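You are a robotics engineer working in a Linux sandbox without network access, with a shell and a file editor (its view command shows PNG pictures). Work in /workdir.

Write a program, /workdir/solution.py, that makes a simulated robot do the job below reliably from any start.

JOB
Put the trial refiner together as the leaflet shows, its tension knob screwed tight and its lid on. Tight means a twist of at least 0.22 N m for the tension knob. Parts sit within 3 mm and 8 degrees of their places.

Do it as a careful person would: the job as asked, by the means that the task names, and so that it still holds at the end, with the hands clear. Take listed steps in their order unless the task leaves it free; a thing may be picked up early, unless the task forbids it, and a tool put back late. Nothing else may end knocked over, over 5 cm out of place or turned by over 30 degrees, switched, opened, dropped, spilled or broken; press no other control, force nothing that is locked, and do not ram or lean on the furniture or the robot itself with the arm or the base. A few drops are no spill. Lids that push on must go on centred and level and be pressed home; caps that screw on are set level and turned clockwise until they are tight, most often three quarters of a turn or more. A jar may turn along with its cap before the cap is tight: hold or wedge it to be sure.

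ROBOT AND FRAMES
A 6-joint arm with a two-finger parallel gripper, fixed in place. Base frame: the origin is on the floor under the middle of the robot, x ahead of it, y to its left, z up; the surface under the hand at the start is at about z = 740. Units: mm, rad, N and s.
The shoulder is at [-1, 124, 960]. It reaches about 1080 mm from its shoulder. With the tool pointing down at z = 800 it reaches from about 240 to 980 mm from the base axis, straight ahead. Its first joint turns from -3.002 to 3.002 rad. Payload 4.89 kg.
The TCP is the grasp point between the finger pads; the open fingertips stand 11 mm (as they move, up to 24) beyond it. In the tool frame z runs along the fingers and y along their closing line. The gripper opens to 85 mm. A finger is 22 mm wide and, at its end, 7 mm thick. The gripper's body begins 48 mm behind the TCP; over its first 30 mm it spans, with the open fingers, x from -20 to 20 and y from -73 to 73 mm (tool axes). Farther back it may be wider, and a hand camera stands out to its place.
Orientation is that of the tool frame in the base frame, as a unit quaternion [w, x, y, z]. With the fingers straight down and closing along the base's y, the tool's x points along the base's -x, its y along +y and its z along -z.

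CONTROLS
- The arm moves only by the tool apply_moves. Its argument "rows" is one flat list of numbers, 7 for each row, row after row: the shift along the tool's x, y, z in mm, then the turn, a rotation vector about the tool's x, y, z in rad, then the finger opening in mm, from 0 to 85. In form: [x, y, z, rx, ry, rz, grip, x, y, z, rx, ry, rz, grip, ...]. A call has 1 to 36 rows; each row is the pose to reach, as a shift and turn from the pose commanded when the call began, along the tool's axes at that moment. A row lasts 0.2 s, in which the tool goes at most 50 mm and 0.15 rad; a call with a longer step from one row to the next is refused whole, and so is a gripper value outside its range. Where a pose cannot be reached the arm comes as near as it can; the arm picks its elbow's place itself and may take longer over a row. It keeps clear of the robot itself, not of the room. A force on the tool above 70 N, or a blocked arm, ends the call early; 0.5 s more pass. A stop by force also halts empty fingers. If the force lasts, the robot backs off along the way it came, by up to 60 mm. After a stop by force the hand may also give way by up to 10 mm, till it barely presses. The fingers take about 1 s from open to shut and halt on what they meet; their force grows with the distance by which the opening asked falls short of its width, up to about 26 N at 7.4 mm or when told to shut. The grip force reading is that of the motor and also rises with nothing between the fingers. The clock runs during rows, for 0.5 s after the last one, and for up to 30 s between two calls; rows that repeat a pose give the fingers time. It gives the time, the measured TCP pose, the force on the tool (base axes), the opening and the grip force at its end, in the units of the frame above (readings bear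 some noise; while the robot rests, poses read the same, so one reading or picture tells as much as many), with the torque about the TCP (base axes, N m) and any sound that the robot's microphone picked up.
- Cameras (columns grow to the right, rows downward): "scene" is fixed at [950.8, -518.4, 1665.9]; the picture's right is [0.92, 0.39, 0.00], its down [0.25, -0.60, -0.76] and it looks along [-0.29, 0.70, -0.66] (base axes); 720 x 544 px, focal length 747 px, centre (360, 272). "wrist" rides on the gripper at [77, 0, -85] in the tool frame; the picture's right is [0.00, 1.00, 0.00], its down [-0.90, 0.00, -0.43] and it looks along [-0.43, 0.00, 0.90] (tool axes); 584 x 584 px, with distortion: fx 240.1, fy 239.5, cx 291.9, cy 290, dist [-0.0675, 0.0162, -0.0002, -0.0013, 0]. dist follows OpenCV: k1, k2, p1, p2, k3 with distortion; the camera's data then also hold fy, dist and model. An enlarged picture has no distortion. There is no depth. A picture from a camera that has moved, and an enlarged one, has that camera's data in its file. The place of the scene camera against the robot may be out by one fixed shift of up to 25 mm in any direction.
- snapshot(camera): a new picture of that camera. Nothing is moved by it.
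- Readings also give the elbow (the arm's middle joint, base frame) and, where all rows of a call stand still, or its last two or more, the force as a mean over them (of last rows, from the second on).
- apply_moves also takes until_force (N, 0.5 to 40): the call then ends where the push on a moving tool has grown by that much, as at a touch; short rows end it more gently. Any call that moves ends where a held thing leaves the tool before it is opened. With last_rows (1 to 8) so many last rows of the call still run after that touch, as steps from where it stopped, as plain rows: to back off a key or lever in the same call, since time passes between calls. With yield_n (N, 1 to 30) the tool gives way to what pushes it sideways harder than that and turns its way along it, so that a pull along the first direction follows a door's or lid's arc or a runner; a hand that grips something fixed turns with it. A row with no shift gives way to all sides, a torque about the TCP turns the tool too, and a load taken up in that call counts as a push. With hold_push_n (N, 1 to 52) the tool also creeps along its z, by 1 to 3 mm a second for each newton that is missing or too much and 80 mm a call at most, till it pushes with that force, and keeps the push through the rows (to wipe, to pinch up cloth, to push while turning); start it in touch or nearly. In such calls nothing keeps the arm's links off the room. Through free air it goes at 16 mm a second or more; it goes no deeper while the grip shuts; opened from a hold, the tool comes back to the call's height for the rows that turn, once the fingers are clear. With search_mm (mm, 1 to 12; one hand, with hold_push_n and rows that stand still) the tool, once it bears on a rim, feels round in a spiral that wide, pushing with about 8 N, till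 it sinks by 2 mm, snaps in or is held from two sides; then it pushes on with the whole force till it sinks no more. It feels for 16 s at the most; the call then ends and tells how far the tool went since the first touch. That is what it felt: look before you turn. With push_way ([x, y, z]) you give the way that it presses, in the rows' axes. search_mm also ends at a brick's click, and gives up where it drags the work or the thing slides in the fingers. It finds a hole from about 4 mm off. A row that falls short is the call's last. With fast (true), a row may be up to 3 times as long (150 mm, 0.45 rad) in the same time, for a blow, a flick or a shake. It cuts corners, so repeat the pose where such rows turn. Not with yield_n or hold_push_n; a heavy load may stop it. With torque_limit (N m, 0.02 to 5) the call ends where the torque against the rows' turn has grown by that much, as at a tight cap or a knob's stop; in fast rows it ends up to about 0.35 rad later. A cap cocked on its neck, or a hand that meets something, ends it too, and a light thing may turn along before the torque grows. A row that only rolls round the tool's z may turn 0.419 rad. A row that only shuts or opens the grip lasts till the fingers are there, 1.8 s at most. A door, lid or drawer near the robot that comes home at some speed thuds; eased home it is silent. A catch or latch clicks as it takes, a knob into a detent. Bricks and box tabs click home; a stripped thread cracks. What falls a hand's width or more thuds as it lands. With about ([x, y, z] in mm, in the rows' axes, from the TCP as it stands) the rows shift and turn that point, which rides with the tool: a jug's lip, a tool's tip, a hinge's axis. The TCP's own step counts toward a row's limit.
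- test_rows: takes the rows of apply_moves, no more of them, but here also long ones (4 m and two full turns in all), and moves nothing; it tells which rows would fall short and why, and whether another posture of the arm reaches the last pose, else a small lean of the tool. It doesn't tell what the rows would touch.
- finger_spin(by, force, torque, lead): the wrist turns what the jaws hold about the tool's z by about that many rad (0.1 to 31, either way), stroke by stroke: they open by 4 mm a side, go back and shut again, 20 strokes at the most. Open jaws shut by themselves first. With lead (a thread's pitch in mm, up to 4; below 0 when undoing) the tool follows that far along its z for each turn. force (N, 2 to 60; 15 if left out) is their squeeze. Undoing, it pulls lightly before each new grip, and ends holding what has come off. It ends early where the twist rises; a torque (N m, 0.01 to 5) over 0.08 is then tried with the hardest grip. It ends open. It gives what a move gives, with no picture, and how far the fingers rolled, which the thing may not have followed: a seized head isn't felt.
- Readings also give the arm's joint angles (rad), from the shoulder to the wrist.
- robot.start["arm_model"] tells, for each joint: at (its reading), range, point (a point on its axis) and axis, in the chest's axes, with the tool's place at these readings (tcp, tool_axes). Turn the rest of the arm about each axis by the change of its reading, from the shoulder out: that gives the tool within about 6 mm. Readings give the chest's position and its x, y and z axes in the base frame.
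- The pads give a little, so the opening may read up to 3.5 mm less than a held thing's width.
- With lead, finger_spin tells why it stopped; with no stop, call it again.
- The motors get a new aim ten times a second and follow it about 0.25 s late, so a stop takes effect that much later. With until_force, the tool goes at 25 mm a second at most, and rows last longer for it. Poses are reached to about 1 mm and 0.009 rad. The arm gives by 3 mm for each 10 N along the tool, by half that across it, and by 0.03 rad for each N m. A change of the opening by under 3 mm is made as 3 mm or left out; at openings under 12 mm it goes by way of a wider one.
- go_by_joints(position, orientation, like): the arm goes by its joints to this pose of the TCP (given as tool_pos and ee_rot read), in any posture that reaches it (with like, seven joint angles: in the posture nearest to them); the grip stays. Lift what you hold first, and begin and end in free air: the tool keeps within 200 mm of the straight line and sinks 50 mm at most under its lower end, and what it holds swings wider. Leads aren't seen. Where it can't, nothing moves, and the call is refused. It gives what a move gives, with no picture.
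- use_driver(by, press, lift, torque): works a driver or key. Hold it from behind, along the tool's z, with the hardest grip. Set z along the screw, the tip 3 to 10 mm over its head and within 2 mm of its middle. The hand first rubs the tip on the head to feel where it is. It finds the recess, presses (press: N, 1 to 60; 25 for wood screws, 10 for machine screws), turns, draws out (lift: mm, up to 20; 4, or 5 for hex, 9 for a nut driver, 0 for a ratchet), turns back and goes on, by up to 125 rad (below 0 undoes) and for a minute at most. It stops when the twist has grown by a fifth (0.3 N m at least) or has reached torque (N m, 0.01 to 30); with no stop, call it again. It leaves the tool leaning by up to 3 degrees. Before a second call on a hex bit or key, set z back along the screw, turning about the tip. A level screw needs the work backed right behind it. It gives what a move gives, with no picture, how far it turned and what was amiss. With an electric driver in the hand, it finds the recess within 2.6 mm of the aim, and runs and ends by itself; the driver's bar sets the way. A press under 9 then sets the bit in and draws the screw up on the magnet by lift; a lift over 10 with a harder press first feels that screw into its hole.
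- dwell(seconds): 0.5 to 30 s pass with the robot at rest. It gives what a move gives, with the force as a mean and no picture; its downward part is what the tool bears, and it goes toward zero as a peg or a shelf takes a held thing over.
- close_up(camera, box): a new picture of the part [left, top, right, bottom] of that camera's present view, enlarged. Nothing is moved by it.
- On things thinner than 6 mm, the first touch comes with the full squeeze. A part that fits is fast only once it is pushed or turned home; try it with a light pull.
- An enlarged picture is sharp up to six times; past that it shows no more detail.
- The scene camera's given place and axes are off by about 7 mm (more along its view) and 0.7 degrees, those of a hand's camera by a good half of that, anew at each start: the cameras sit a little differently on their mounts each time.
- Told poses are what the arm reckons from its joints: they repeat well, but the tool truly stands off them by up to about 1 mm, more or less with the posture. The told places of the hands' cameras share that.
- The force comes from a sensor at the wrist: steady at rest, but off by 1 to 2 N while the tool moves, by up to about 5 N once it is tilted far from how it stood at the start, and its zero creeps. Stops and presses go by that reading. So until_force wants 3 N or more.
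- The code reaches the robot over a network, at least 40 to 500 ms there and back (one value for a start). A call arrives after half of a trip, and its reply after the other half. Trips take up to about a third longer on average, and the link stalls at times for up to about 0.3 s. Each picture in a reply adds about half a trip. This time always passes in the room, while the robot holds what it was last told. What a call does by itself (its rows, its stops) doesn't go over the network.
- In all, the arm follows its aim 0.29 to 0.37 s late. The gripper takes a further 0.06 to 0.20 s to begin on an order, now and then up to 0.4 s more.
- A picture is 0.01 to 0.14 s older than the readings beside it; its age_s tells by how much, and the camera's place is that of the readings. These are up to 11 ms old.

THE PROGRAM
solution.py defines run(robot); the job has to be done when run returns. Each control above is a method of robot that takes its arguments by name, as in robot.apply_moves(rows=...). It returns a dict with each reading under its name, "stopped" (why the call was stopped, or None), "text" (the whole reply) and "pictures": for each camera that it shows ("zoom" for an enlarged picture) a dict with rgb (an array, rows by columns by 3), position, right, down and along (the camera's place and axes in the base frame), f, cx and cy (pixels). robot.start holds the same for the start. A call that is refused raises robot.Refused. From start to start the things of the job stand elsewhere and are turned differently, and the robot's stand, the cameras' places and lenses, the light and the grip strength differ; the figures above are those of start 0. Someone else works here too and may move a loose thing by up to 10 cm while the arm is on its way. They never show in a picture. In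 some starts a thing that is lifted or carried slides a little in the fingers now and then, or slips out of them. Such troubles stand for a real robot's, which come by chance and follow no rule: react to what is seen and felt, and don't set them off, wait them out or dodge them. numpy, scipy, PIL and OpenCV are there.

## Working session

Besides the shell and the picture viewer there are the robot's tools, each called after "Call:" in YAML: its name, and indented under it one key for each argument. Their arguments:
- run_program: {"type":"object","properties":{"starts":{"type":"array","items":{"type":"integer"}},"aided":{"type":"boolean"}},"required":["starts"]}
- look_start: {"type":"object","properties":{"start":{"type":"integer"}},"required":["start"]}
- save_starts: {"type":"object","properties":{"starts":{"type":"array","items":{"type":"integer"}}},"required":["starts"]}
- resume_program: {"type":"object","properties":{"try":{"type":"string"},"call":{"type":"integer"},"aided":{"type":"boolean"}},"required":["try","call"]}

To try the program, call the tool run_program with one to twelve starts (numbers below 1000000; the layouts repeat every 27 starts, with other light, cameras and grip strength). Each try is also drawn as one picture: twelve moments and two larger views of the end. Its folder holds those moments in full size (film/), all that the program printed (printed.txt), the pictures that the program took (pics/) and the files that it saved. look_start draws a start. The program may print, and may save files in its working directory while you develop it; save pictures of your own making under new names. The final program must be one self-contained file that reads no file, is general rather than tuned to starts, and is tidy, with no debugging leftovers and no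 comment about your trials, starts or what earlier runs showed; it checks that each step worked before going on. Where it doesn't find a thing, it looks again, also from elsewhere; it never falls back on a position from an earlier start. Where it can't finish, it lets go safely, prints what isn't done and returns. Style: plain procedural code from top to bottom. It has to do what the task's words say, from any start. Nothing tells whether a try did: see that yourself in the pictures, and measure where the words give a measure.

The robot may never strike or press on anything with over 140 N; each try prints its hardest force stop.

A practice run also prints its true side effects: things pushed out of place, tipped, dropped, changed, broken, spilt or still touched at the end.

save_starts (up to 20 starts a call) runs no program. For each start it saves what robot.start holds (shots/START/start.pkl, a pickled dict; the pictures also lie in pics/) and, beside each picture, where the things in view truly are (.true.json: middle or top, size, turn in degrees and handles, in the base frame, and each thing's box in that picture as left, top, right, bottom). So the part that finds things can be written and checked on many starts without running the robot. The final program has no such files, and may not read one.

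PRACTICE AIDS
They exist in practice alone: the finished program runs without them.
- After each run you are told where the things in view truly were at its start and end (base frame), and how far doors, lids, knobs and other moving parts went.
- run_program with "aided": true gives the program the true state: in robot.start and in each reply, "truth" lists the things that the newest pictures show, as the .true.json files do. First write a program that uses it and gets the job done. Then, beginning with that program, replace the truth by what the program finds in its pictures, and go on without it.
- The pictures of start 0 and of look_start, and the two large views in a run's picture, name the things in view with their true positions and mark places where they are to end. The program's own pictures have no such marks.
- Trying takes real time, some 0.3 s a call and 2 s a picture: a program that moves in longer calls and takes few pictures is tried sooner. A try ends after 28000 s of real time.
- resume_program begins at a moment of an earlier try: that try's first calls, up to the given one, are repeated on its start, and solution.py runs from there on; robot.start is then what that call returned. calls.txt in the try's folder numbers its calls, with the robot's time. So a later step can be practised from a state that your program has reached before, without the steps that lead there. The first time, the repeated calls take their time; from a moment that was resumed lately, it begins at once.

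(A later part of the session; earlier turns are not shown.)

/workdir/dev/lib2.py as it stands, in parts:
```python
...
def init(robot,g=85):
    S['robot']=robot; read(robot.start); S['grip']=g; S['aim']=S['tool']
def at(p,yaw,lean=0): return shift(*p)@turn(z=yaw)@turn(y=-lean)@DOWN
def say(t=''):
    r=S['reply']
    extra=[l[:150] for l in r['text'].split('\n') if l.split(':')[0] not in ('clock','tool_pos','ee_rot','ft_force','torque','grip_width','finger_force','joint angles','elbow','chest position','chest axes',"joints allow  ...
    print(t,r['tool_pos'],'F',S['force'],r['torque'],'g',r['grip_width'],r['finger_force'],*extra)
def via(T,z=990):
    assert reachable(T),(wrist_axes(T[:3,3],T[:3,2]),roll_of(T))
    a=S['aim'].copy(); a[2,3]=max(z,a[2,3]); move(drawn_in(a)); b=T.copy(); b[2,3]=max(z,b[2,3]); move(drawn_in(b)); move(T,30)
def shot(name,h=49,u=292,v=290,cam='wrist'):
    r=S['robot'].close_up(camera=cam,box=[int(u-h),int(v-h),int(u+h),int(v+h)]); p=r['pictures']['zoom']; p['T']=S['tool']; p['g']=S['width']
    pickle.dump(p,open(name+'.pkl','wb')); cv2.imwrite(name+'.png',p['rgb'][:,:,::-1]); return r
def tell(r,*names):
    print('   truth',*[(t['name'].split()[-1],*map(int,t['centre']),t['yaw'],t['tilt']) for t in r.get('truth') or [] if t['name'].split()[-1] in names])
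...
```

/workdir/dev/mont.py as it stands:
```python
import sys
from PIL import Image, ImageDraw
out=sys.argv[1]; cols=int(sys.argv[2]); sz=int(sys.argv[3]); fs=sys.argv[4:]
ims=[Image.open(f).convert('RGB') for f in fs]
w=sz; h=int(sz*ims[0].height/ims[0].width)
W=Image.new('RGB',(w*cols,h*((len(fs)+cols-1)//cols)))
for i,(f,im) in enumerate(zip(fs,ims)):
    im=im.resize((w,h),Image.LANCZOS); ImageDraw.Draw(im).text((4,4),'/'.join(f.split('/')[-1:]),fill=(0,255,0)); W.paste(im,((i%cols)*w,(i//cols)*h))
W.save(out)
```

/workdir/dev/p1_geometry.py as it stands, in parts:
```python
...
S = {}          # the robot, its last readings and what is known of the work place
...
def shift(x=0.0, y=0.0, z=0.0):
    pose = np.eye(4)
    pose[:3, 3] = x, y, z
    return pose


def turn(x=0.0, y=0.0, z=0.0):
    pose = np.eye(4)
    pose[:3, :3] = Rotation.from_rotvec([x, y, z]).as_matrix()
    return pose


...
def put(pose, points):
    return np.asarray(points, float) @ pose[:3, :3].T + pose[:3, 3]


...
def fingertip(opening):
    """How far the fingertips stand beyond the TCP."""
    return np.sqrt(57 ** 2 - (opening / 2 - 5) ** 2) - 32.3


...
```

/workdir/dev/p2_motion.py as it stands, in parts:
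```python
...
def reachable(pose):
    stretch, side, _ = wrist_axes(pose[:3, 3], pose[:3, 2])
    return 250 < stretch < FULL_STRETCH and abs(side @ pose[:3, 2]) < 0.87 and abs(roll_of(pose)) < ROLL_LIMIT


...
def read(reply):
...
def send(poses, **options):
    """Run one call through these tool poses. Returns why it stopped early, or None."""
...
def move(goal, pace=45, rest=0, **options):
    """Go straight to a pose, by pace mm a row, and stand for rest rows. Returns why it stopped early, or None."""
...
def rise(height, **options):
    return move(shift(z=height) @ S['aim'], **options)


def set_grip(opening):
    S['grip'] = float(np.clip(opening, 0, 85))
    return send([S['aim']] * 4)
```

```bash
cd /workdir; cat dev/p1_geometry.py dev/p2_motion.py dev/lib2.py dev/e9.py
```

```text
"""Put the trial refiner together: drum, seal, carrier, rollers, wipers, block, spring, collar, knob, lid.

Poses are 4 x 4 matrices in the base frame, lengths are in mm. Each part has a model of boxes and
tubes, which serves both to measure it in the hand camera's pictures and to keep the hand clear of it.
"""
import cv2
import numpy as np
from numpy.linalg import inv, norm
from scipy.spatial.transform import Rotation

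S = {}          # the robot, its last readings and what is known of the work place


class Trouble(Exception):
    """A step that cannot be finished."""


# ---------------------------------------------------------------- poses and shapes

def shift(x=0.0, y=0.0, z=0.0):
    pose = np.eye(4)
    pose[:3, 3] = x, y, z
    return pose


def turn(x=0.0, y=0.0, z=0.0):
    pose = np.eye(4)
    pose[:3, :3] = Rotation.from_rotvec([x, y, z]).as_matrix()
    return pose


def from_row(row):
    return shift(*row[:3]) @ turn(*row[3:6])


def as_row(pose):
    return np.r_[pose[:3, 3], Rotation.from_matrix(pose[:3, :3]).as_rotvec()]


def put(pose, points):
    return np.asarray(points, float) @ pose[:3, :3].T + pose[:3, 3]


def unit(vector):
    return vector / (norm(vector, axis=-1, keepdims=True) + 1e-12)


def heading(vector):
    return np.arctan2(vector[1], vector[0])


def angle(a, b):
    return np.arccos(np.clip(np.dot(a, b), -1, 1))


def box(x0, x1, y0, y1, z0, z1):
    return 'box', np.array([x0 + x1, y0 + y1, z0 + z1]) / 2, np.abs([x1 - x0, y1 - y0, z1 - z0]) / 2


def tube(radius, bore, z0, z1, lobes=0.0):
    return 'tube', np.array([0, 0, (z0 + z1) / 2]), np.array([radius, bore, (z1 - z0) / 2, lobes])


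def distance(shape, points):
    """Signed distance from a shape to points in its frame."""
    best = np.full(points.shape[:-1], 1e3)
    for form, centre, size in shape:
        q = points - centre
        if form == 'box':
            d = np.abs(q) - size
        else:
            r = np.hypot(q[..., 0], q[..., 1])
            outer = size[0] + (size[3] * np.cos(6 * np.arctan2(q[..., 1], q[..., 0])) if size[3] else 0)
            d = np.stack([np.maximum(r - outer, size[1] - r if size[1] else -1e3), np.abs(q[..., 2]) - size[2]], -1)
        best = np.minimum(best, norm(np.maximum(d, 0), axis=-1) + np.minimum(d.max(-1), 0))
    return best


def edges(shape, pitch, eye=None):
    """Middles and spans of short pieces of a shape's edges, with its tubes' outlines as seen from eye."""
    lines = []
    for form, centre, size in shape:
        if form == 'box':
            for axis in range(3):
                run = np.linspace(-1, 1, max(2, int(2 * size[axis] / pitch)) + 1)
                for a, b in ((-1, -1), (-1, 1), (1, -1), (1, 1)):
                    lines.append(centre + np.roll(np.c_[run, 0 * run + a, 0 * run + b], axis, 1) * size)
            continue
        for radius, lobes in ((size[0], size[3]), (size[1], 0)):
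            if radius:
                t = np.linspace(0, 2 * np.pi, max(16, int(2 * np.pi * radius / pitch)) + 1)
                r = radius + lobes * np.cos(6 * t)
                lines += [centre + np.c_[r * np.cos(t), r * np.sin(t), 0 * t + z] for z in (-size[2], size[2])]
        if eye is None:
            sides = np.arange(8) * np.pi / 4
        else:
            spread = np.arccos(min(1, size[0] / (norm(eye[:2]) + 1e-9)))
            sides = [] if size[3] else heading(eye) + np.array([spread, -spread])
        z = np.linspace(-size[2], size[2], max(2, int(2 * size[2] / pitch)) + 1)
        lines += [centre + np.c_[0 * z + size[0] * np.cos(t), 0 * z + size[0] * np.sin(t), z] for t in sides]
    return np.vstack([(l[1:] + l[:-1]) / 2 for l in lines]), np.vstack([l[1:] - l[:-1] for l in lines])


def carrier_shape():
    shape = []
    for s in (-1, 1):
        shape += [box(-71.7, 71.7, 32.2 * s, 39 * s, -9, 9), box(-8.7, 8.7, 79.5 * s, 84 * s, -9, 9),
                  box(7.5 * s, 14.5 * s, -12, 12, -9, 9), box(-7.5, 7.5, 4.9 * s, 12 * s, -9, 9),
                  box(63.6 * s, 71.7 * s, -5.7, 5.7, -9, -3), box(14.5 * s, 26.6 * s, -5.7, 5.7, -9, -3)]
        for t in (-1, 1):
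            shape += [box(2.55 * t, 8.7 * t, 39 * s, 79.5 * s, -9, 9),
                      box(63.6 * s, 71.7 * s, 5.7 * t, 32.2 * t, -9, 8),
                      box(14.5 * s, 26.6 * s, 5.7 * t, 32.2 * t, -9, 8)]
    return shape


def board_shape():
    shape = [box(-135, 135, -55, 55, -4, 4)]
    for s in (-1, 1):
        shape += [box(x + 2.6 * s, x + 7.6 * s, -22, 22, 4, 19.7) for x in (60, 110)]
        shape += [box(x - 20, x + 20, 15.8 * s, 19.8 * s, 4, 7) for x in (-90, -5)]
    return shape


# A part's frame lies in its middle, with z along its bore, its axle or (wiper) towards its head.
# The base's frame lies in the middle of its platter, with x along the spindle's flats.
SHAPES = {
    'base': [box(-100, 100, -100, 100, -68, -12), tube(70, 0, -12, 0), tube(8, 0, 0, 26),
             box(-7.1, 7.1, -4.5, 4.5, 26, 44), tube(4, 0, 44, 108)],
    'drum': [tube(93, 90.3, -38, 38), tube(90.3, 14, -38, -28), tube(14, 8.5, -38, -16)],
    'seal': [tube(15, 8.7, -3, 3)],
    'carrier': carrier_shape(),
    'roller': [tube(30, 0, -17, 17), tube(8.8, 0, -17.2, 17.2), tube(4.8, 0, -26, 26)],
    'wiper': [box(-7, 7, -18.5, 18.5, 8, 26), box(-2, 2, -18.5, 18.5, -26, 8)],
    'block': [box(-25, 25, -12, 12, -7, 7), tube(4.6, 0, -7.05, 7.05)],
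    'spring': [tube(8.7, 5.7, -13, 13)],
    'collar': [tube(13, 4.5, -4, 4)],
    'knob': [tube(17.6, 0, 3.5, 15, 1.15), tube(9, 0, -15, 3.5)],
    'lid': [tube(94, 23.5, -9, -6), tube(27, 23.5, -6, 14)],
    'board': board_shape(),
}


def fingertip(opening):
    """How far the fingertips stand beyond the TCP."""
    return np.sqrt(57 ** 2 - (opening / 2 - 5) ** 2) - 32.3


def hand_shape(opening):
    tip, y = fingertip(opening), opening / 2
    shape = [box(-20, 20, -24, 24, -105, -48), box(-20, 20, -43, 43, -105, -65), tube(40, 0, -290, -105),
             box(-55, -32, -13, 13, -123, -85), box(64, 98, -13, 13, -118, -86)]
    for s in (-1, 1):
        shape += [box(-11, 11, y * s, (y + 7) * s, tip - 37.5, tip),
                  box(-7.5, 7.5, (y + 7) * s, (y + 14) * s, tip - 37.5, tip - 6.5),
                  box(-15, 15, y * s, (y + 34) * s, tip - 58, tip - 37.5),
                  box(-19, 19, min(y, 20) * s, max(68, y + 34) * s, -100, tip - 58)]
    return shape


def clearance(shape, pose, things):
    """Least distance between a shape at a pose and a list of (shape, pose)."""
    points = put(pose, edges(shape, 7)[0])
    least = 1e3
    for other, place in things:
        near = distance(other, put(inv(place), points)).min()
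        if near < 25:
            near = min(near, distance(shape, put(inv(pose) @ place, edges(other, 5)[0])).min())
        least = min(least, near)
    return least


# ---------------------------------------------------------------- the arm

DOWN = turn(y=np.pi)
SHOULDER = np.array([60.0, 0.0, 960.0])
FULL_STRETCH = 808
ROLL_LIMIT = 2.88


def wrist_axes(position, along):
    """The arm's stretch, and the axes of its first two wrist joints, for a TCP and a tool direction."""
    wrist = position - 242 * along - SHOULDER
    swing = heading(wrist) - np.arcsin(min(1, 134 / norm(wrist[:2])))
    side = np.array([-np.sin(swing), np.cos(swing), 0])
    out = unit(np.cross(along, side))
    return norm(wrist - 134 * side - 100 * out), side, out


def roll_of(pose):
    out = wrist_axes(pose[:3, 3], pose[:3, 2])[2]
    return np.arctan2(np.cross(pose[:3, 0], out) @ pose[:3, 2], -pose[:3, 0] @ out)


def rolled(position, along, roll):
    """The tool pose with this position and direction in which the last joint reads roll."""
    out = wrist_axes(position, along)[2]
    pose = shift(*position)
    pose[:3, :3] = np.c_[-out, np.cross(out, along), along]
    return pose @ turn(z=roll)


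def reachable(pose):
    stretch, side, _ = wrist_axes(pose[:3, 3], pose[:3, 2])
    return 250 < stretch < FULL_STRETCH and abs(side @ pose[:3, 2]) < 0.87 and abs(roll_of(pose)) < ROLL_LIMIT


def drawn_in(pose):
    """The pose, brought towards the robot until the arm reaches it."""
    position, along = pose[:3, 3].copy(), pose[:3, 2]
    while wrist_axes(position, along)[0] > FULL_STRETCH - 1:
        position[:2] -= 3 * unit((position - 242 * along - SHOULDER)[:2])
    return rolled(position, along, roll_of(pose))


def between(start, goal, share):
    position = start[:3, 3] + share * (goal[:3, 3] - start[:3, 3])
    along = unit(start[:3, 2] + share * (goal[:3, 2] - start[:3, 2]))
    pose = rolled(position, along, roll_of(start) + share * (roll_of(goal) - roll_of(start)))
    return drawn_in(pose) if share < 1 else pose


def read(reply):
    w, x, y, z = reply['ee_rot']
    S['tool'] = shift(*reply['tool_pos']) @ turn(*Rotation.from_quat([x, y, z, w]).as_rotvec())
    S['width'] = reply['grip_width']
    S['force'] = np.array(reply.get('mean force', reply['ft_force']))
    S['reply'] = reply
    return reply


def send(poses, **options):
    """Run one call through these tool poses. Returns why it stopped early, or None."""
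    rows = [[*as_row(inv(S['aim']) @ pose), S['grip']] for pose in poses]
    reply = read(S['robot'].apply_moves(rows=[float(v) for row in rows for v in row], **options))
    way = unit(poses[-1][:3, 3] - S['aim'][:3, 3])
    error = as_row(inv(poses[-1]) @ S['tool'])
    if 'hold_push_n' in options or norm(error[3:]) > 0.02:
        S['aim'] = S['tool']
    elif reply['stopped']:
        S['aim'] = shift(*way * (way @ (S['tool'] - poses[-1])[:3, 3])) @ poses[-1]
    else:
        S['aim'] = poses[-1] @ from_row(error * (0.25 * way.any() if norm(error[:3]) < 1.5 else 1))
    return reply['stopped']


def move(goal, pace=45, rest=0, **options):
    """Go straight to a pose, by pace mm a row, and stand for rest rows. Returns why it stopped early, or None."""
    start = S['aim']
    swing = abs(roll_of(goal) - roll_of(start)) + angle(start[:3, 2], goal[:3, 2])
    count = int(max(norm((goal - start)[:3, 3]) / pace, swing / 0.14)) + 1
    while True:
        poses = [between(start, goal, (k + 1) / count) for k in range(count)]
        steps = np.array([as_row(inv(a) @ b) for a, b in zip([start] + poses, poses)])
        if norm(steps[:, :3], axis=1).max() < 48 and norm(steps[:, 3:], axis=1).max() < 0.14:
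            break
        count += 1 + count // 8
    poses += [goal] * rest
    while poses:
        batch = 36 if swing < 2 else 18
        stopped = send(poses[:batch], **options)
        if stopped:
            return stopped
        poses = poses[batch:]
    return None


def rise(height, **options):
    return move(shift(z=height) @ S['aim'], **options)


def set_grip(opening):
    S['grip'] = float(np.clip(opening, 0, 85))
    return send([S['aim']] * 4)

import pickle
def init(robot,g=85):
    S['robot']=robot; read(robot.start); S['grip']=g; S['aim']=S['tool']
def at(p,yaw,lean=0): return shift(*p)@turn(z=yaw)@turn(y=-lean)@DOWN
def say(t=''):
    r=S['reply']
    extra=[l[:150] for l in r['text'].split('\n') if l.split(':')[0] not in ('clock','tool_pos','ee_rot','ft_force','torque','grip_width','finger_force','joint angles','elbow','chest position','chest axes',"joints allow a turn about the tool's z of",'mean force')]
    print(t,r['tool_pos'],'F',S['force'],r['torque'],'g',r['grip_width'],r['finger_force'],*extra)
def via(T,z=990):
    assert reachable(T),(wrist_axes(T[:3,3],T[:3,2]),roll_of(T))
    a=S['aim'].copy(); a[2,3]=max(z,a[2,3]); move(drawn_in(a)); b=T.copy(); b[2,3]=max(z,b[2,3]); move(drawn_in(b)); move(T,30)
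def shot(name,h=49,u=292,v=290,cam='wrist'):
    r=S['robot'].close_up(camera=cam,box=[int(u-h),int(v-h),int(u+h),int(v+h)]); p=r['pictures']['zoom']; p['T']=S['tool']; p['g']=S['width']
    pickle.dump(p,open(name+'.pkl','wb')); cv2.imwrite(name+'.png',p['rgb'][:,:,::-1]); return r
def tell(r,*names):
    print('   truth',*[(t['name'].split()[-1],*map(int,t['centre']),t['yaw'],t['tilt']) for t in r.get('truth') or [] if t['name'].split()[-1] in names])
BY=np.radians(-44.3); B=shift(419.3,-414.3,0)@turn(z=BY)
def run(robot):
    init(robot,68)
    for i,(x,y,a,s) in enumerate(((56.3,-557.7,np.radians(109),1),(86.3,-633,np.radians(-44),-1))):
        W=shift(x,y,746.2)@turn(z=a)@turn(y=np.radians(81))
        L=np.radians(45)
        h=put(W,[0,0,14])
        for G in (at([h[0],h[1],748.5],a,-L)@shift(x=5,z=-fingertip(37)+3),at([h[0],h[1],748.5],a+np.pi,L)@shift(x=-5,z=-fingertip(37)+3)):
            print('roll',roll_of(G),reachable(G))
        G=at([h[0],h[1],748.5],a,-L)@shift(x=5,z=-fingertip(37)+3)
        if not reachable(G):
            G=at([h[0],h[1],748.5],a)@shift(z=-fingertip(37)+6.5)
            S['grip']=50; via(shift(z=35)@G); move(G,8,until_force=5); set_grip(0); say('grip'); rise(30)
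            H=inv(G)@W; a=np.radians(10); W=shift(200,-480,746.2)@turn(z=a)@turn(y=np.radians(81))
            via(shift(z=15)@W@inv(H),830); move(W@inv(H),3,until_force=4); say('put'); set_grip(50); rise(50); tell(shot('p',100),'wiper')
            h=put(W,[0,0,14]); G=at([h[0],h[1],748.5],a,-L)@shift(x=5,z=-fingertip(37)+3)
        S['grip']=50; via(shift(z=35)@G); shot(f'w{i}0',80,292,310); move(G,8,until_force=5); say('at wiper')
        set_grip(0); say('grip'); rise(30,rest=2); say('lift'); tell(shot(f'w{i}a',120,292,330),'wiper')
        H=inv(G)@W
        Wt=B@shift(0,59.3*s,848)
        Ts=[Wt@turn(z=k)@inv(H) for k in (0,np.pi)]; print([(roll_of(T),reachable(T)) for T in Ts])
        T=max([T for T in Ts if reachable(T)],key=lambda T:T[:2,2]@T[:2,3])
        via(shift(z=42)@T,1020); say('over'); tell(shot(f'w{i}b',120,292,330),'wiper','carrier')
        move(shift(z=16)@T,2,until_force=4); say('down'); tell(shot(f'w{i}c',120,292,330),'wiper','carrier')
        set_grip(46); say('open'); rise(60); tell(shot(f'w{i}d',120,292,290),'wiper','carrier','roller')
```

Call:
resume_program:
  try: "012_start1"
  call: 104
  aided: true

```text
start 1: the program ran to its end; ended at 203 s after 36 calls; force stops 0; side effects: none; picture: runs/013_start1/film.png
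truly, at the start (base frame, mm): trial refiner base middle [418.0, -414.0, 829.0], turned -44.0 degrees; refiner drum middle [517.0, -173.0, 778.0], turned -130.0 degrees; spindle seal middle [607.0, 38.0, 743.0], turned -89.0 degrees; stone carrier middle [174.0, -456.0, 749.0], turned -135.0 degrees; granite roller middle [393.0, -685.0, 770.0], turned 111.0 degrees; drum wiper middle [86.0, -633.0, 746.0], turned -44.0 degrees; granite roller middle [269.0, -825.0, 770.0], turned 171.0 degrees; drum wiper middle [56.0, -558.0, 746.0], turned 109.0 degrees; pressure block middle [60.0, -708.0, 747.0], turned 6.0 degrees; tension spring middle [752.0, -234.0, 753.0], turned -94.0 degrees; spring collar middle [94.0, -792.0, 744.0], turned 24.0 degrees; drum lid middle [647.0, -343.0, 754.0], turned -135.0 degrees; tension knob middle [789.0, -400.0, 755.0], turned 98.0 degrees; leaflet middle [626.0, -671.0, 873.0], turned -137.0 degrees
truly, at the end (base frame, mm): trial refiner base middle [418.0, -414.0, 829.0], turned -44.0 degrees; refiner drum middle [419.0, -413.0, 848.0], turned -130.0 degrees; spindle seal middle [419.0, -414.0, 835.0], turned -92.0 degrees; stone carrier middle [418.0, -414.0, 847.0], turned -45.0 degrees; granite roller middle [386.0, -383.0, 850.0], turned 135.0 degrees; drum wiper middle [376.0, -455.0, 848.0], turned -46.0 degrees; granite roller middle [448.0, -445.0, 850.0], turned 135.0 degrees; drum wiper middle [56.0, -558.0, 746.0], turned 109.0 degrees; pressure block middle [60.0, -708.0, 747.0], turned 6.0 degrees; tension spring middle [752.0, -234.0, 753.0], turned -94.0 degrees; spring collar middle [94.0, -792.0, 744.0], turned 24.0 degrees; drum lid middle [647.0, -343.0, 754.0], turned -135.0 degrees; tension knob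 middle [789.0, -400.0, 755.0], turned 98.0 degrees; draining board middle [262.0, -672.0, 752.0], turned -135.0 degrees; leaflet middle [626.0, -671.0, 873.0], turned -137.0 degrees
row 1 (row 1: the arm would meet the robot's body; short by 8.0 mm and 0.035 rad)
grip [137.7, -495.2, 990.0] F [ 0.43 -0.58 -0.09] [0.13, 0.0, -0.01] g 0.0 27.9
lift [137.8, -494.8, 995.2] F [ 0.3 -1.1 -0.4] [0.15, -0.03, 0.02] g 0.0 28.1 out of reach, approached as far as the arm can: row 1 (row 1: the arm would meet the robot's body; short by 25.0 mm and 0.0 rad)
   truth ('wiper', 86, -633, 746, -44.0, 81) ('wiper', 56, -558, 746, 109.0, 81)
[(np.float64(-0.2592308716761015), np.True_), (np.float64(3.0021310003421986), np.False_)]
over [449.4, -360.2, 918.3] F [ 0.3 -1.1 -0.5] [0.16, -0.05, 0.09] g 0.0 27.7
   truth ('carrier', 418, -414, 847, -44.0, 0) ('wiper', 86, -633, 746, -44.0, 81) ('wiper', 56, -558, 746, 109.0, 81)
down [449.6, -360.8, 891.5] F [ 0.3 -1.2 -0.9] [0.15, -0.09, 0.09] g 0.0 27.4
   truth ('carrier', 418, -414, 847, -44.0, 0) ('wiper', 86, -633, 746, -44.0, 81) ('wiper', 56, -558, 746, 109.0, 81)
open [448.5, -363.1, 891.8] F [-2.54 -6.48 -1.47] [0.07, -0.03, 0.03] g 46.4 0.0
   truth ('carrier', 418, -414, 847, -45.0, 0) ('roller', 386, -383, 850, 135.0, 7) ('wiper', 86, -633, 746, -44.0, 81) ('roller', 448, -445, 850, 135.0, 6) ('wiper', 56, -558, 746, 109.0, 81)
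roll -0.5918317321312826 True
roll 2.5497609214585113 True
at wiper [103.4, -650.5, 766.2] F [ 0.9 -0.3 -0.2] [-0.02, 0.13, 0.07] g 50.1 0.0
grip [103.5, -650.5, 766.7] F [ 1.19 -0.29  1.63] [0.04, 0.15, 0.08] g 36.8 35.8
lift [103.4, -650.1, 796.1] F [ 0.89 -0.48 -0.57] [0.04, 0.17, 0.04] g 36.8 35.5
   truth ('wiper', 86, -633, 775, -44.0, 81) ('wiper', 56, -558, 746, 109.0, 81)
[(np.float64(-0.5086302272774085), np.True_), (np.float64(2.86543767892159), np.True_)]
over [366.6, -446.3, 917.3] F [ 0.3 -0.3 -1.2] [0.04, -0.08, 0.05] g 36.8 35.6
   truth ('carrier', 418, -414, 847, -45.0, 0) ('wiper', 378, -458, 889, -44.0, 0) ('wiper', 56, -558, 746, 109.0, 81)
down [366.3, -445.6, 905.3] F [-0.4 -0.5 -0.2] [0.17, -0.06, 0.12] g 36.8 36.0 stopped in row 8: the force on the tool changed by as much as was asked; the commanded pose now lies on the row's line, as far along as the tool got
   truth ('carrier', 418, -414, 848, -44.0, 5) ('wiper', 378, -457, 877, -44.0, 0) ('wiper', 56, -558, 746, 109.0, 81)
open [366.9, -446.0, 905.1] F [ 0.73  0.41 -0.54] [0.16, -0.05, 0.07] g 45.6 0.1
   truth ('carrier', 418, -414, 847, -45.0, 0) ('roller', 386, -383, 850, 135.0, 7) ('wiper', 376, -455, 848, -46.0, 0) ('roller', 448, -445, 850, 135.0, 6) ('wiper', 56, -558, 746, 109.0, 81)
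```

```bash
cd /workdir; head -20 runs/013_start1/printed.txt | cut -c1-330; cat runs/013_start1/calls.txt | tail -42 | cut -c1-160; ls runs/013_start1; python dev/mont.py /tmp/m.png 4 400 runs/013_start1/w10.png runs/013_start1/w1a.png runs/013_start1/w1b.png runs/013_start1/w1c.png runs/013_start1/w1d.png
```

```text
roll 2.441974181673936 True
roll -0.6996184719158567 True
at wiper [137.7, -495.2, 990.0] F [ 0.5 -0.6  0. ] [0.12, 0.0, -0.01] g 50.4 0.0 out of reach, approached as far as the arm can: row 1 (row 1: the arm would meet the robot's body; short by 8.0 mm and 0.035 rad)
grip [137.7, -495.2, 990.0] F [ 0.43 -0.58 -0.09] [0.13, 0.0, -0.01] g 0.0 27.9
lift [137.8, -494.8, 995.2] F [ 0.3 -1.1 -0.4] [0.15, -0.03, 0.02] g 0.0 28.1 out of reach, approached as far as the arm can: row 1 (row 1: the arm would meet the robot's body; short by 25.0 mm and 0.0 rad)
   truth ('wiper', 86, -633, 746, -44.0, 81) ('wiper', 56, -558, 746, 109.0, 81)
[(np.float64(-0.2592308716761015), np.True_), (np.float64(3.0021310003421986), np.False_)]
over [449.4, -360.2, 918.3] F [ 0.3 -1.1 -0.5] [0.16, -0.05, 0.09] g 0.0 27.7
   truth ('carrier', 418, -414, 847, -44.0, 0) ('wiper', 86, -633, 746, -44.0, 81) ('wiper', 56, -558, 746, 109.0, 81)
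down [449.6, -360.8, 891.5] F [ 0.3 -1.2 -0.9] [0.15, -0.09, 0.09] g 0.0 27.4
   truth ('carrier', 418, -414, 847, -44.0, 0) ('wiper', 86, -633, 746, -44.0, 81) ('wiper', 56, -558, 746, 109.0, 81)
open [448.5, -363.1, 891.8] F [-2.54 -6.48 -1.47] [0.07, -0.03, 0.03] g 46.4 0.0
   truth ('carrier', 418, -414, 847, -45.0, 0) ('roller', 386, -383, 850, 135.0, 7) ('wiper', 86, -633, 746, -44.0, 81) ('roller', 448, -445, 850, 135.0, 6) ('wiper', 56, -558, 746, 109.0, 81)
roll -0.5918317321312826 True
roll 2.5497609214585113 True
at wiper [103.4, -650.5, 766.2] F [ 0.9 -0.3 -0.2] [-0.02, 0.13, 0.07] g 50.1 0.0
grip [103.5, -650.5, 766.7] F [ 1.19 -0.29  1.63] [0.04, 0.15, 0.08] g 36.8 35.8
lift [103.4, -650.1, 796.1] F [ 0.89 -0.48 -0.57] [0.04, 0.17, 0.04] g 36.8 35.5
   truth ('wiper', 86, -633, 775, -44.0, 81) ('wiper', 56, -558, 746, 109.0, 81)
[(np.float64(-0.5086302272774085), np.True_), (np.float64(2.86543767892159), np.True_)]
99 142.9 s close_up
100 145.5 s apply_moves
101 145.6 s close_up
102 147.6 s apply_moves
103 148.7 s apply_moves
104 148.8 s close_up
105 150.5 s apply_moves
106 154.8 s apply_moves
107 156.6 s apply_moves
108 157.5 s apply_moves
109 157.6 s close_up
110 158.6 s apply_moves
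111 161.0 s apply_moves
112 161.9 s apply_moves
113 162.0 s close_up
114 163.0 s apply_moves
115 167.4 s apply_moves
116 168.9 s apply_moves
117 170.4 s apply_moves
118 170.5 s close_up
119 174.2 s apply_moves
120 174.2 s close_up
121 176.6 s apply_moves
122 177.8 s apply_moves
123 177.9 s close_up
124 179.5 s apply_moves
125 182.9 s apply_moves
126 185.0 s apply_moves
127 185.1 s close_up
128 187.3 s apply_moves
129 189.5 s apply_moves
130 190.8 s apply_moves
131 190.9 s close_up
132 192.7 s apply_moves
133 196.1 s apply_moves
134 197.6 s apply_moves
135 197.7 s close_up
136 200.0 s apply_moves
137 200.1 s close_up
138 201.9 s apply_moves
139 203.0 s apply_moves
140 203.1 s close_up
calls.txt
film
film.png
pics
printed.txt
solution.py
w00.pkl
w00.png
w0a.pkl
w0a.png
w0b.pkl
w0b.png
w0c.pkl
w0c.png
w0d.pkl
w0d.png
w10.pkl
w10.png
w1a.pkl
w1a.png
w1b.pkl
w1b.png
w1c.pkl
w1c.png
w1d.pkl
w1d.png
```

View /workdir/runs/013_start1/film.png

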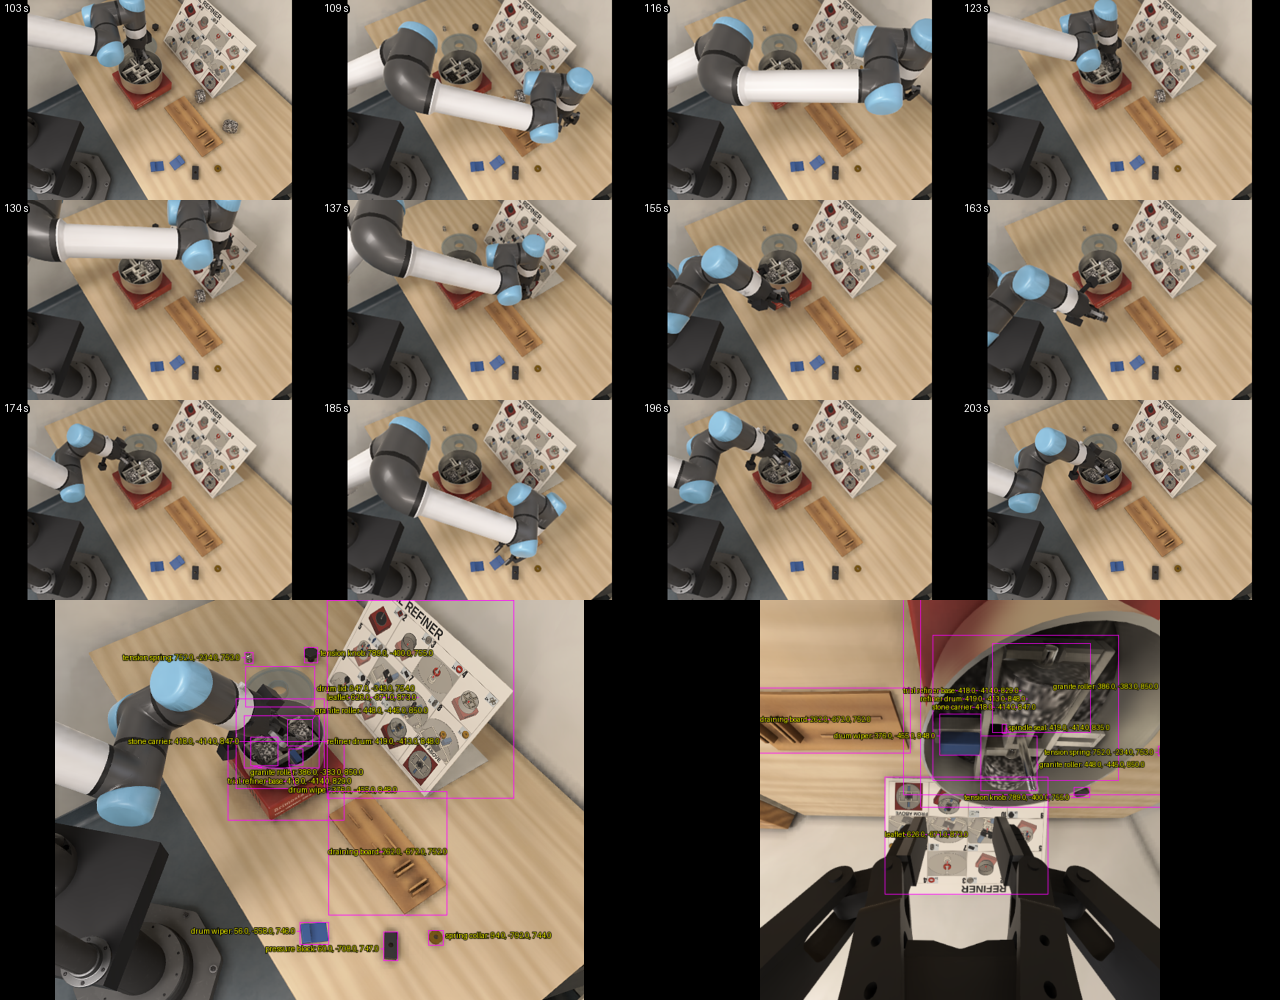

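View /tmp/m.png

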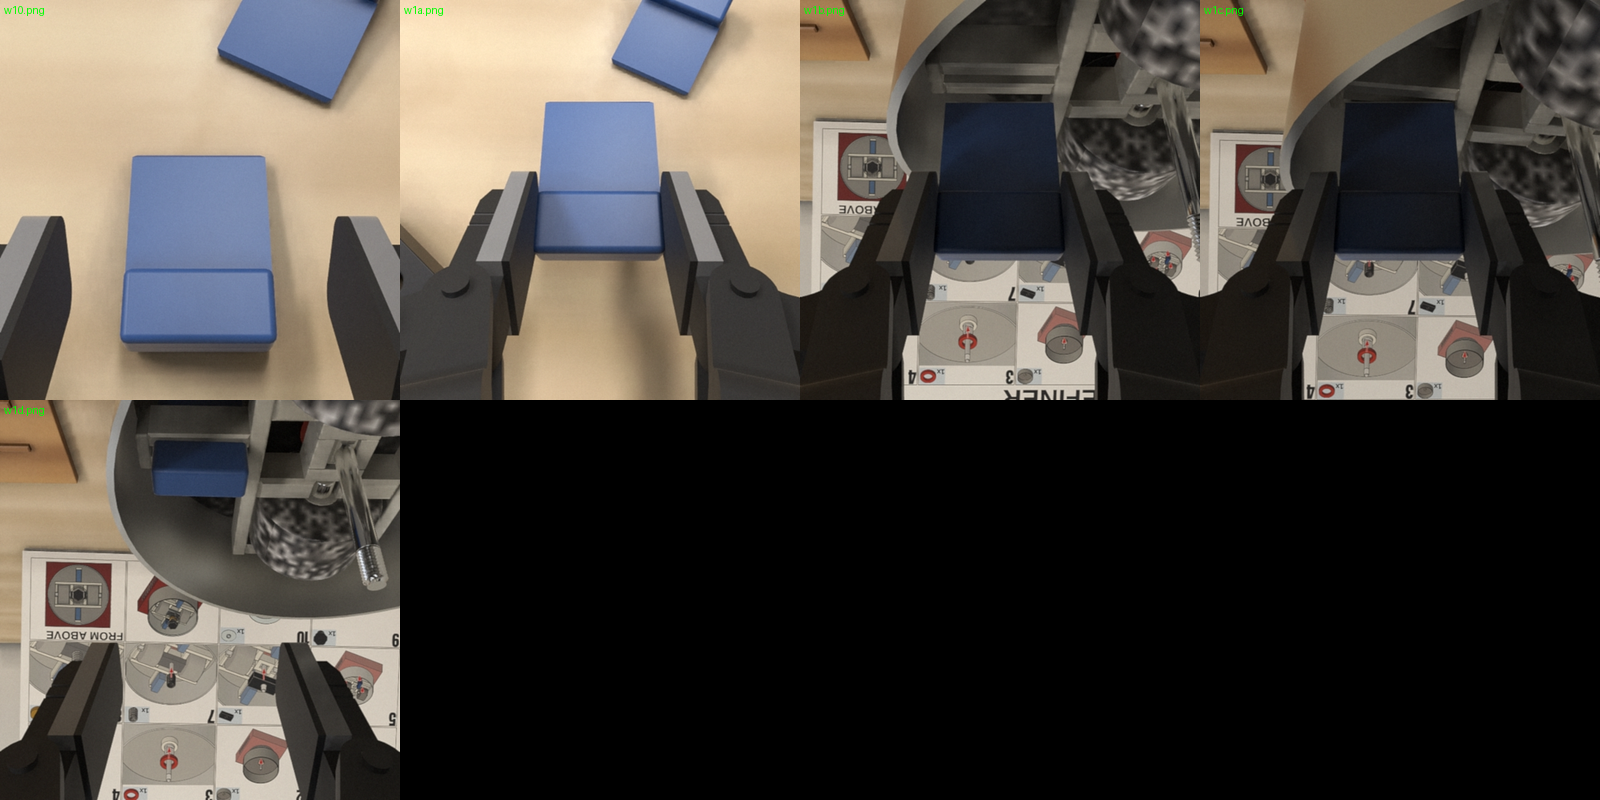

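```bash
cd /workdir
cat > dev/e10.py <<'E'
def run(robot):
    init(robot,50)
    x,y,a,s=56.3,-557.7,np.radians(109),1
    W=shift(x,y,746.2)@turn(z=a)@turn(y=np.radians(81)); L=np.radians(45); h=put(W,[0,0,14])
    G=at([h[0],h[1],748.5],a+np.pi)@shift(z=-fingertip(37)+6.5)
    via(shift(z=35)@G); move(G,8,until_force=5); set_grip(0); say('grip'); rise(30)
    H=inv(G)@W; a=np.radians(-20); W=shift(200,-480,746.2)@turn(z=a)@turn(y=np.radians(81))
    via(shift(z=15)@W@inv(H),830); move(W@inv(H),3,until_force=4); say('put'); set_grip(50); rise(50); tell(shot('p',100),'wiper')
    h=put(W,[0,0,14]); G=at([h[0],h[1],748.5],a,-L)@shift(x=5,z=-fingertip(37)+3)
    via(shift(z=35)@G,850); move(G,8,until_force=5); say('at wiper')
    set_grip(0); say('grip'); rise(30,rest=2)
    H=inv(G)@W
    Wt=B@shift(0,59.3*s,848)
    Ts=[Wt@turn(z=k)@inv(H) for k in (0,np.pi)]
    T=max([T for T in Ts if reachable(T)],key=lambda T:T[:2,2]@T[:2,3])
    via(shift(z=42)@T,1020); tell(shot('wb',120,292,330),'wiper','carrier')
    move(shift(z=16)@T,2,until_force=4); say('down'); tell(shot('wc',120,292,330),'wiper','carrier')
    set_grip(46); say('open'); rise(60); tell(shot('wd',120,292,290),'wiper','carrier','roller')
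    for name,x,y,a,tips,op,g,top,seat in (('block',60.5,-708,6,743,40,0,754,856),('spring',752,-234,-30,752,34,0,766,870),('collar',93.8,-792.5,-60,741.5,42,0,748,896)):
        w={'block':24,'spring':18,'collar':26}[name]
        G=at([x,y,tips+fingertip(w)],np.radians(a))
        if not reachable(G): G=G@turn(z=np.pi)
        S['grip']=op; via(shift(z=40)@G,1000); shot(name+'0',70,292,300); move(G,8,until_force=5); set_grip(g); say(name); rise(30,rest=2); tell(shot(name+'1',70,292,340),name)
        T=B@at([0,0,G[2,3]-740+seat],0)
        via(shift(z=924-seat)@T,1010); tell(shot(name+'2',70,292,340),name)
        move(shift(z=908-seat)@T,1.5,until_force=4); say('in')
        move(shift(z=-3)@T,3,until_force=5); say('down'); tell(shot(name+'3',70,292,340),name,'carrier','roller')
        set_grip(w+9); rise(55); tell(shot(name+'4',70,292,300),name,'carrier','roller','block','wiper')
E
cat dev/p1_geometry.py dev/p2_motion.py dev/lib2.py dev/e10.py > solution.py
```

```text
(no output)
```

Call:
resume_program:
  try: "013_start1"
  call: 140
  aided: true

```text
start 1: the program ran to its end; ended at 342 s after 84 calls; force stops 0; side effects: none; picture: runs/014_start1/film.png
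truly, at the start (base frame, mm): trial refiner base middle [418.0, -414.0, 829.0], turned -44.0 degrees; refiner drum middle [517.0, -173.0, 778.0], turned -130.0 degrees; spindle seal middle [607.0, 38.0, 743.0], turned -89.0 degrees; stone carrier middle [174.0, -456.0, 749.0], turned -135.0 degrees; granite roller middle [393.0, -685.0, 770.0], turned 111.0 degrees; drum wiper middle [86.0, -633.0, 746.0], turned -44.0 degrees; granite roller middle [269.0, -825.0, 770.0], turned 171.0 degrees; drum wiper middle [56.0, -558.0, 746.0], turned 109.0 degrees; pressure block middle [60.0, -708.0, 747.0], turned 6.0 degrees; tension spring middle [752.0, -234.0, 753.0], turned -94.0 degrees; spring collar middle [94.0, -792.0, 744.0], turned 24.0 degrees; drum lid middle [647.0, -343.0, 754.0], turned -135.0 degrees; tension knob middle [789.0, -400.0, 755.0], turned 98.0 degrees; leaflet middle [626.0, -671.0, 873.0], turned -137.0 degrees
truly, at the end (base frame, mm): trial refiner base middle [418.0, -414.0, 829.0], turned -44.0 degrees; refiner drum middle [419.0, -413.0, 848.0], turned -130.0 degrees; spindle seal middle [419.0, -414.0, 835.0], turned -92.0 degrees; stone carrier middle [418.0, -414.0, 847.0], turned -45.0 degrees; granite roller middle [386.0, -383.0, 850.0], turned 135.0 degrees; drum wiper middle [377.0, -455.0, 848.0], turned -46.0 degrees; granite roller middle [448.0, -445.0, 850.0], turned 135.0 degrees; drum wiper middle [460.0, -373.0, 848.0], turned -45.0 degrees; pressure block middle [419.0, -413.0, 863.0], turned -44.0 degrees; tension spring middle [420.0, -414.0, 883.0], turned -112.0 degrees; spring collar middle [419.0, -414.0, 900.0], turned 39.0 degrees; drum lid middle [647.0, -343.0, 754.0], turned -135.0 degrees; tension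 knob middle [789.0, -400.0, 755.0], turned 98.0 degrees; leaflet middle [626.0, -671.0, 873.0], turned -137.0 degrees; draining board middle [262.0, -672.0, 752.0], turned -135.0 degrees
44.0, 1)
in [419.2, -414.6, 934.9] F [-0.1 -0.2  0.4] [0.02, -0.02, 0.02] g 24.1 35.9
down [419.6, -414.2, 883.3] F [-0.1 -0.2  0.3] [0.0, -0.02, 0.02] g 24.1 35.6 stopped in row 19: the force on the tool changed by as much as was asked; the commanded pose now lies on the row's line, as far along as the tool got
   truth ('carrier', 418, -414, 847, -45.0, 0) ('roller', 386, -383, 850, 135.0, 7) ('roller', 448, -445, 850, 135.0, 7) ('block', 419, -413, 863, -44.0, 0)
   truth ('carrier', 418, -414, 847, -45.0, 0) ('roller', 386, -383, 850, 135.0, 7) ('wiper', 377, -455, 848, -46.0, 0) ('roller', 448, -445, 850, 135.0, 7) ('wiper', 460, -373, 848, -45.0, 0) ('block', 419, -413, 863, -44.0, 0)
spring [752.4, -234.4, 777.0] F [ 0.26 -0.34 -0.06] [0.09, 0.05, 0.03] g 16.8 36.0
   truth ('spring', 752, -234, 782, -98.0, 0)
   truth ('spring', 419, -414, 936, -112.0, 0)
in [419.5, -414.6, 944.5] F [ 0.  -0.1  0.2] [0.03, 0.0, 0.02] g 16.8 35.7
down [419.6, -414.5, 906.8] F [ 0.3 -0.6  0.3] [0.08, 0.03, 0.03] g 16.8 35.7 stopped in row 14: the force on the tool changed by as much as was asked; the commanded pose now lies on the row's line, as far along as the tool got
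   truth ('carrier', 418, -414, 847, -45.0, 0) ('roller', 386, -383, 850, 135.0, 7) ('roller', 448, -445, 850, 135.0, 7) ('spring', 420, -414, 883, -112.0, 0)
   truth ('carrier', 418, -414, 847, -45.0, 0) ('roller', 386, -383, 850, 135.0, 7) ('wiper', 377, -455, 848, -46.0, 0) ('roller', 448, -445, 850, 135.0, 7) ('wiper', 460, -373, 848, -45.0, 0) ('block', 419, -413, 863, -44.0, 0) ('spring', 420, -414, 883, -112.0, 0)
collar [93.7, -792.8, 766.0] F [ 0.16 -0.27  0.26] [0.09, 0.01, 0.02] g 25.6 35.2
   truth ('collar', 94, -793, 774, 24.0, 0)
   truth ('collar', 419, -414, 927, 39.0, 0)
in [419.4, -414.6, 933.2] F [ 0.  -0.5 -0.5] [0.08, 0.0, 0.02] g 25.6 35.8
down [419.4, -414.6, 922.0] F [ 0.5 -0.7  0.7] [0.11, 0.07, 0.02] g 25.6 35.5 stopped in row 5: the force on the tool changed by as much as was asked; the commanded pose now lies on the row's line, as far along as the tool got
   truth ('carrier', 418, -414, 847, -45.0, 0) ('roller', 386, -383, 850, 135.0, 7) ('roller', 448, -445, 850, 135.0, 7) ('collar', 419, -414, 900, 39.0, 0)
   truth ('carrier', 418, -414, 847, -45.0, 0) ('roller', 386, -383, 850, 135.0, 7) ('wiper', 377, -455, 848, -46.0, 0) ('roller', 448, -445, 850, 135.0, 7) ('wiper', 460, -373, 848, -45.0, 0) ('block', 419, -413, 863, -44.0, 0) ('collar', 419, -414, 900, 39.0, 0)
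```

```bash
cd /workdir; head -14 runs/014_start1/printed.txt | cut -c1-250; tail -3 runs/014_start1/calls.txt; R=runs/014_start1; python dev/mont.py /tmp/m.png 5 320 $R/block[0-4].png $R/spring[0-4].png $R/collar[0-4].png
```

```text
grip [50.7, -545.2, 765.8] F [ 0.47 -0.53  0.61] [0.08, 0.08, 0.02] g 36.8 35.8
put [213.0, -484.5, 765.7] F [ 0.7 -0.8  0.2] [0.13, 0.08, 0.02] g 36.8 35.2 stopped in row 6: the force on the tool changed by as much as was asked; the commanded pose now lies on the row's line, as far along as the tool got
   truth ('wiper', 376, -455, 848, -46.0, 0) ('wiper', 200, -479, 746, -20.0, 81)
at wiper [222.3, -488.5, 766.6] F [ 0.7 -0.5  0.5] [-0.03, 0.03, -0.01] g 50.1 0.2
grip [222.5, -488.4, 766.8] F [ 0.84 -0.25  0.37] [0.0, 0.05, -0.01] g 36.8 35.7
   truth ('carrier', 418, -414, 847, -45.0, 0) ('wiper', 376, -455, 848, -46.0, 0) ('wiper', 461, -372, 889, -44.0, 1)
down [448.6, -361.0, 901.5] F [ 0.  -2.4 -0.9] [0.15, -0.01, 0.06] g 36.8 35.8 stopped in row 11: the force on the tool changed by as much as was asked; the commanded pose now lies on the row's line, as far along as the tool got
   truth ('carrier', 418, -414, 847, -45.0, 0) ('wiper', 377, -455, 848, -46.0, 0) ('wiper', 461, -372, 874, -44.0, 1)
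open [448.7, -361.6, 902.3] F [-0.6  -3.44 -0.51] [0.08, -0.07, 0.02] g 46.0 0.1
   truth ('carrier', 418, -414, 847, -45.0, 0) ('roller', 386, -383, 850, 135.0, 7) ('wiper', 377, -455, 848, -46.0, 0) ('roller', 448, -445, 850, 135.0, 6) ('wiper', 459, -373, 848, -45.0, 0)
block [61.2, -708.4, 767.2] F [ 0.53 -0.13  0.25] [0.04, 0.07, 0.03] g 24.1 36.1
   truth ('block', 60, -708, 778, 6.0, 0)
   truth ('block', 418, -413, 931, -44.0, 1)
in [419.2, -414.6, 934.9] F [-0.1 -0.2  0.4] [0.02, -0.02, 0.02] g 24.1 35.9
222 340.4 s apply_moves
223 341.5 s apply_moves
224 341.6 s close_up
```

View /tmp/m.png

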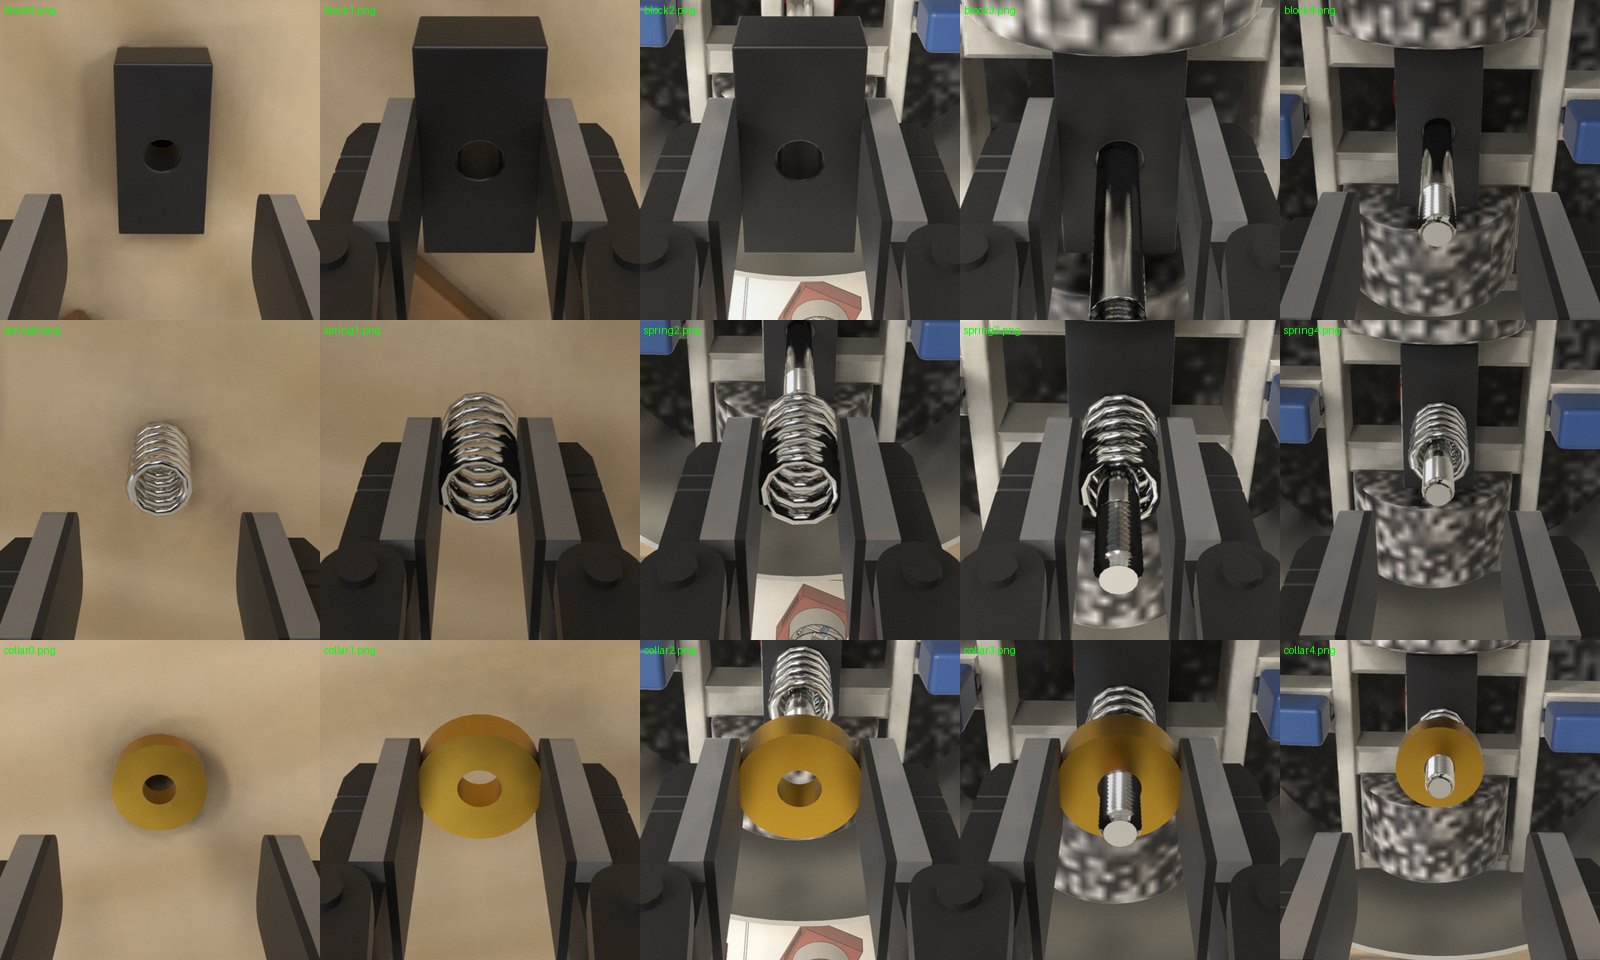

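```bash
cd /workdir
cat > dev/e11.py <<'E'
def run(robot):
    init(robot,50)
    G=at([789.6,-400.4,757+fingertip(34)],np.radians(98-120))
    via(shift(z=40)@G,1000); shot('k0',70,292,300); move(G,8,until_force=5); set_grip(0); say('knob'); rise(30,rest=2); tell(shot('k1',70,292,340),'knob')
    T=B@at([0,0,G[2,3]-740],0)
    via(shift(z=924)@T,1010); tell(shot('k2',70,292,340),'knob')
    move(shift(z=900)@T,1,until_force=4); say('in'); tell(shot('k3',70,292,340),'knob','collar')
    send([S['aim']]*4,hold_push_n=8); say('push'); tell(shot('k4',70,292,340),'knob','collar')
    for i in range(3):
        r=read(robot.finger_spin(by=6.28,force=15,torque=0.3,lead=1.25)); say('spin'); print([k for k in r]); tell(shot(f'k{5+i}',70,292,340),'knob','collar','spring','base')
E
cat dev/p1_geometry.py dev/p2_motion.py dev/lib2.py dev/e11.py > solution.py
```

```text
(no output)
```

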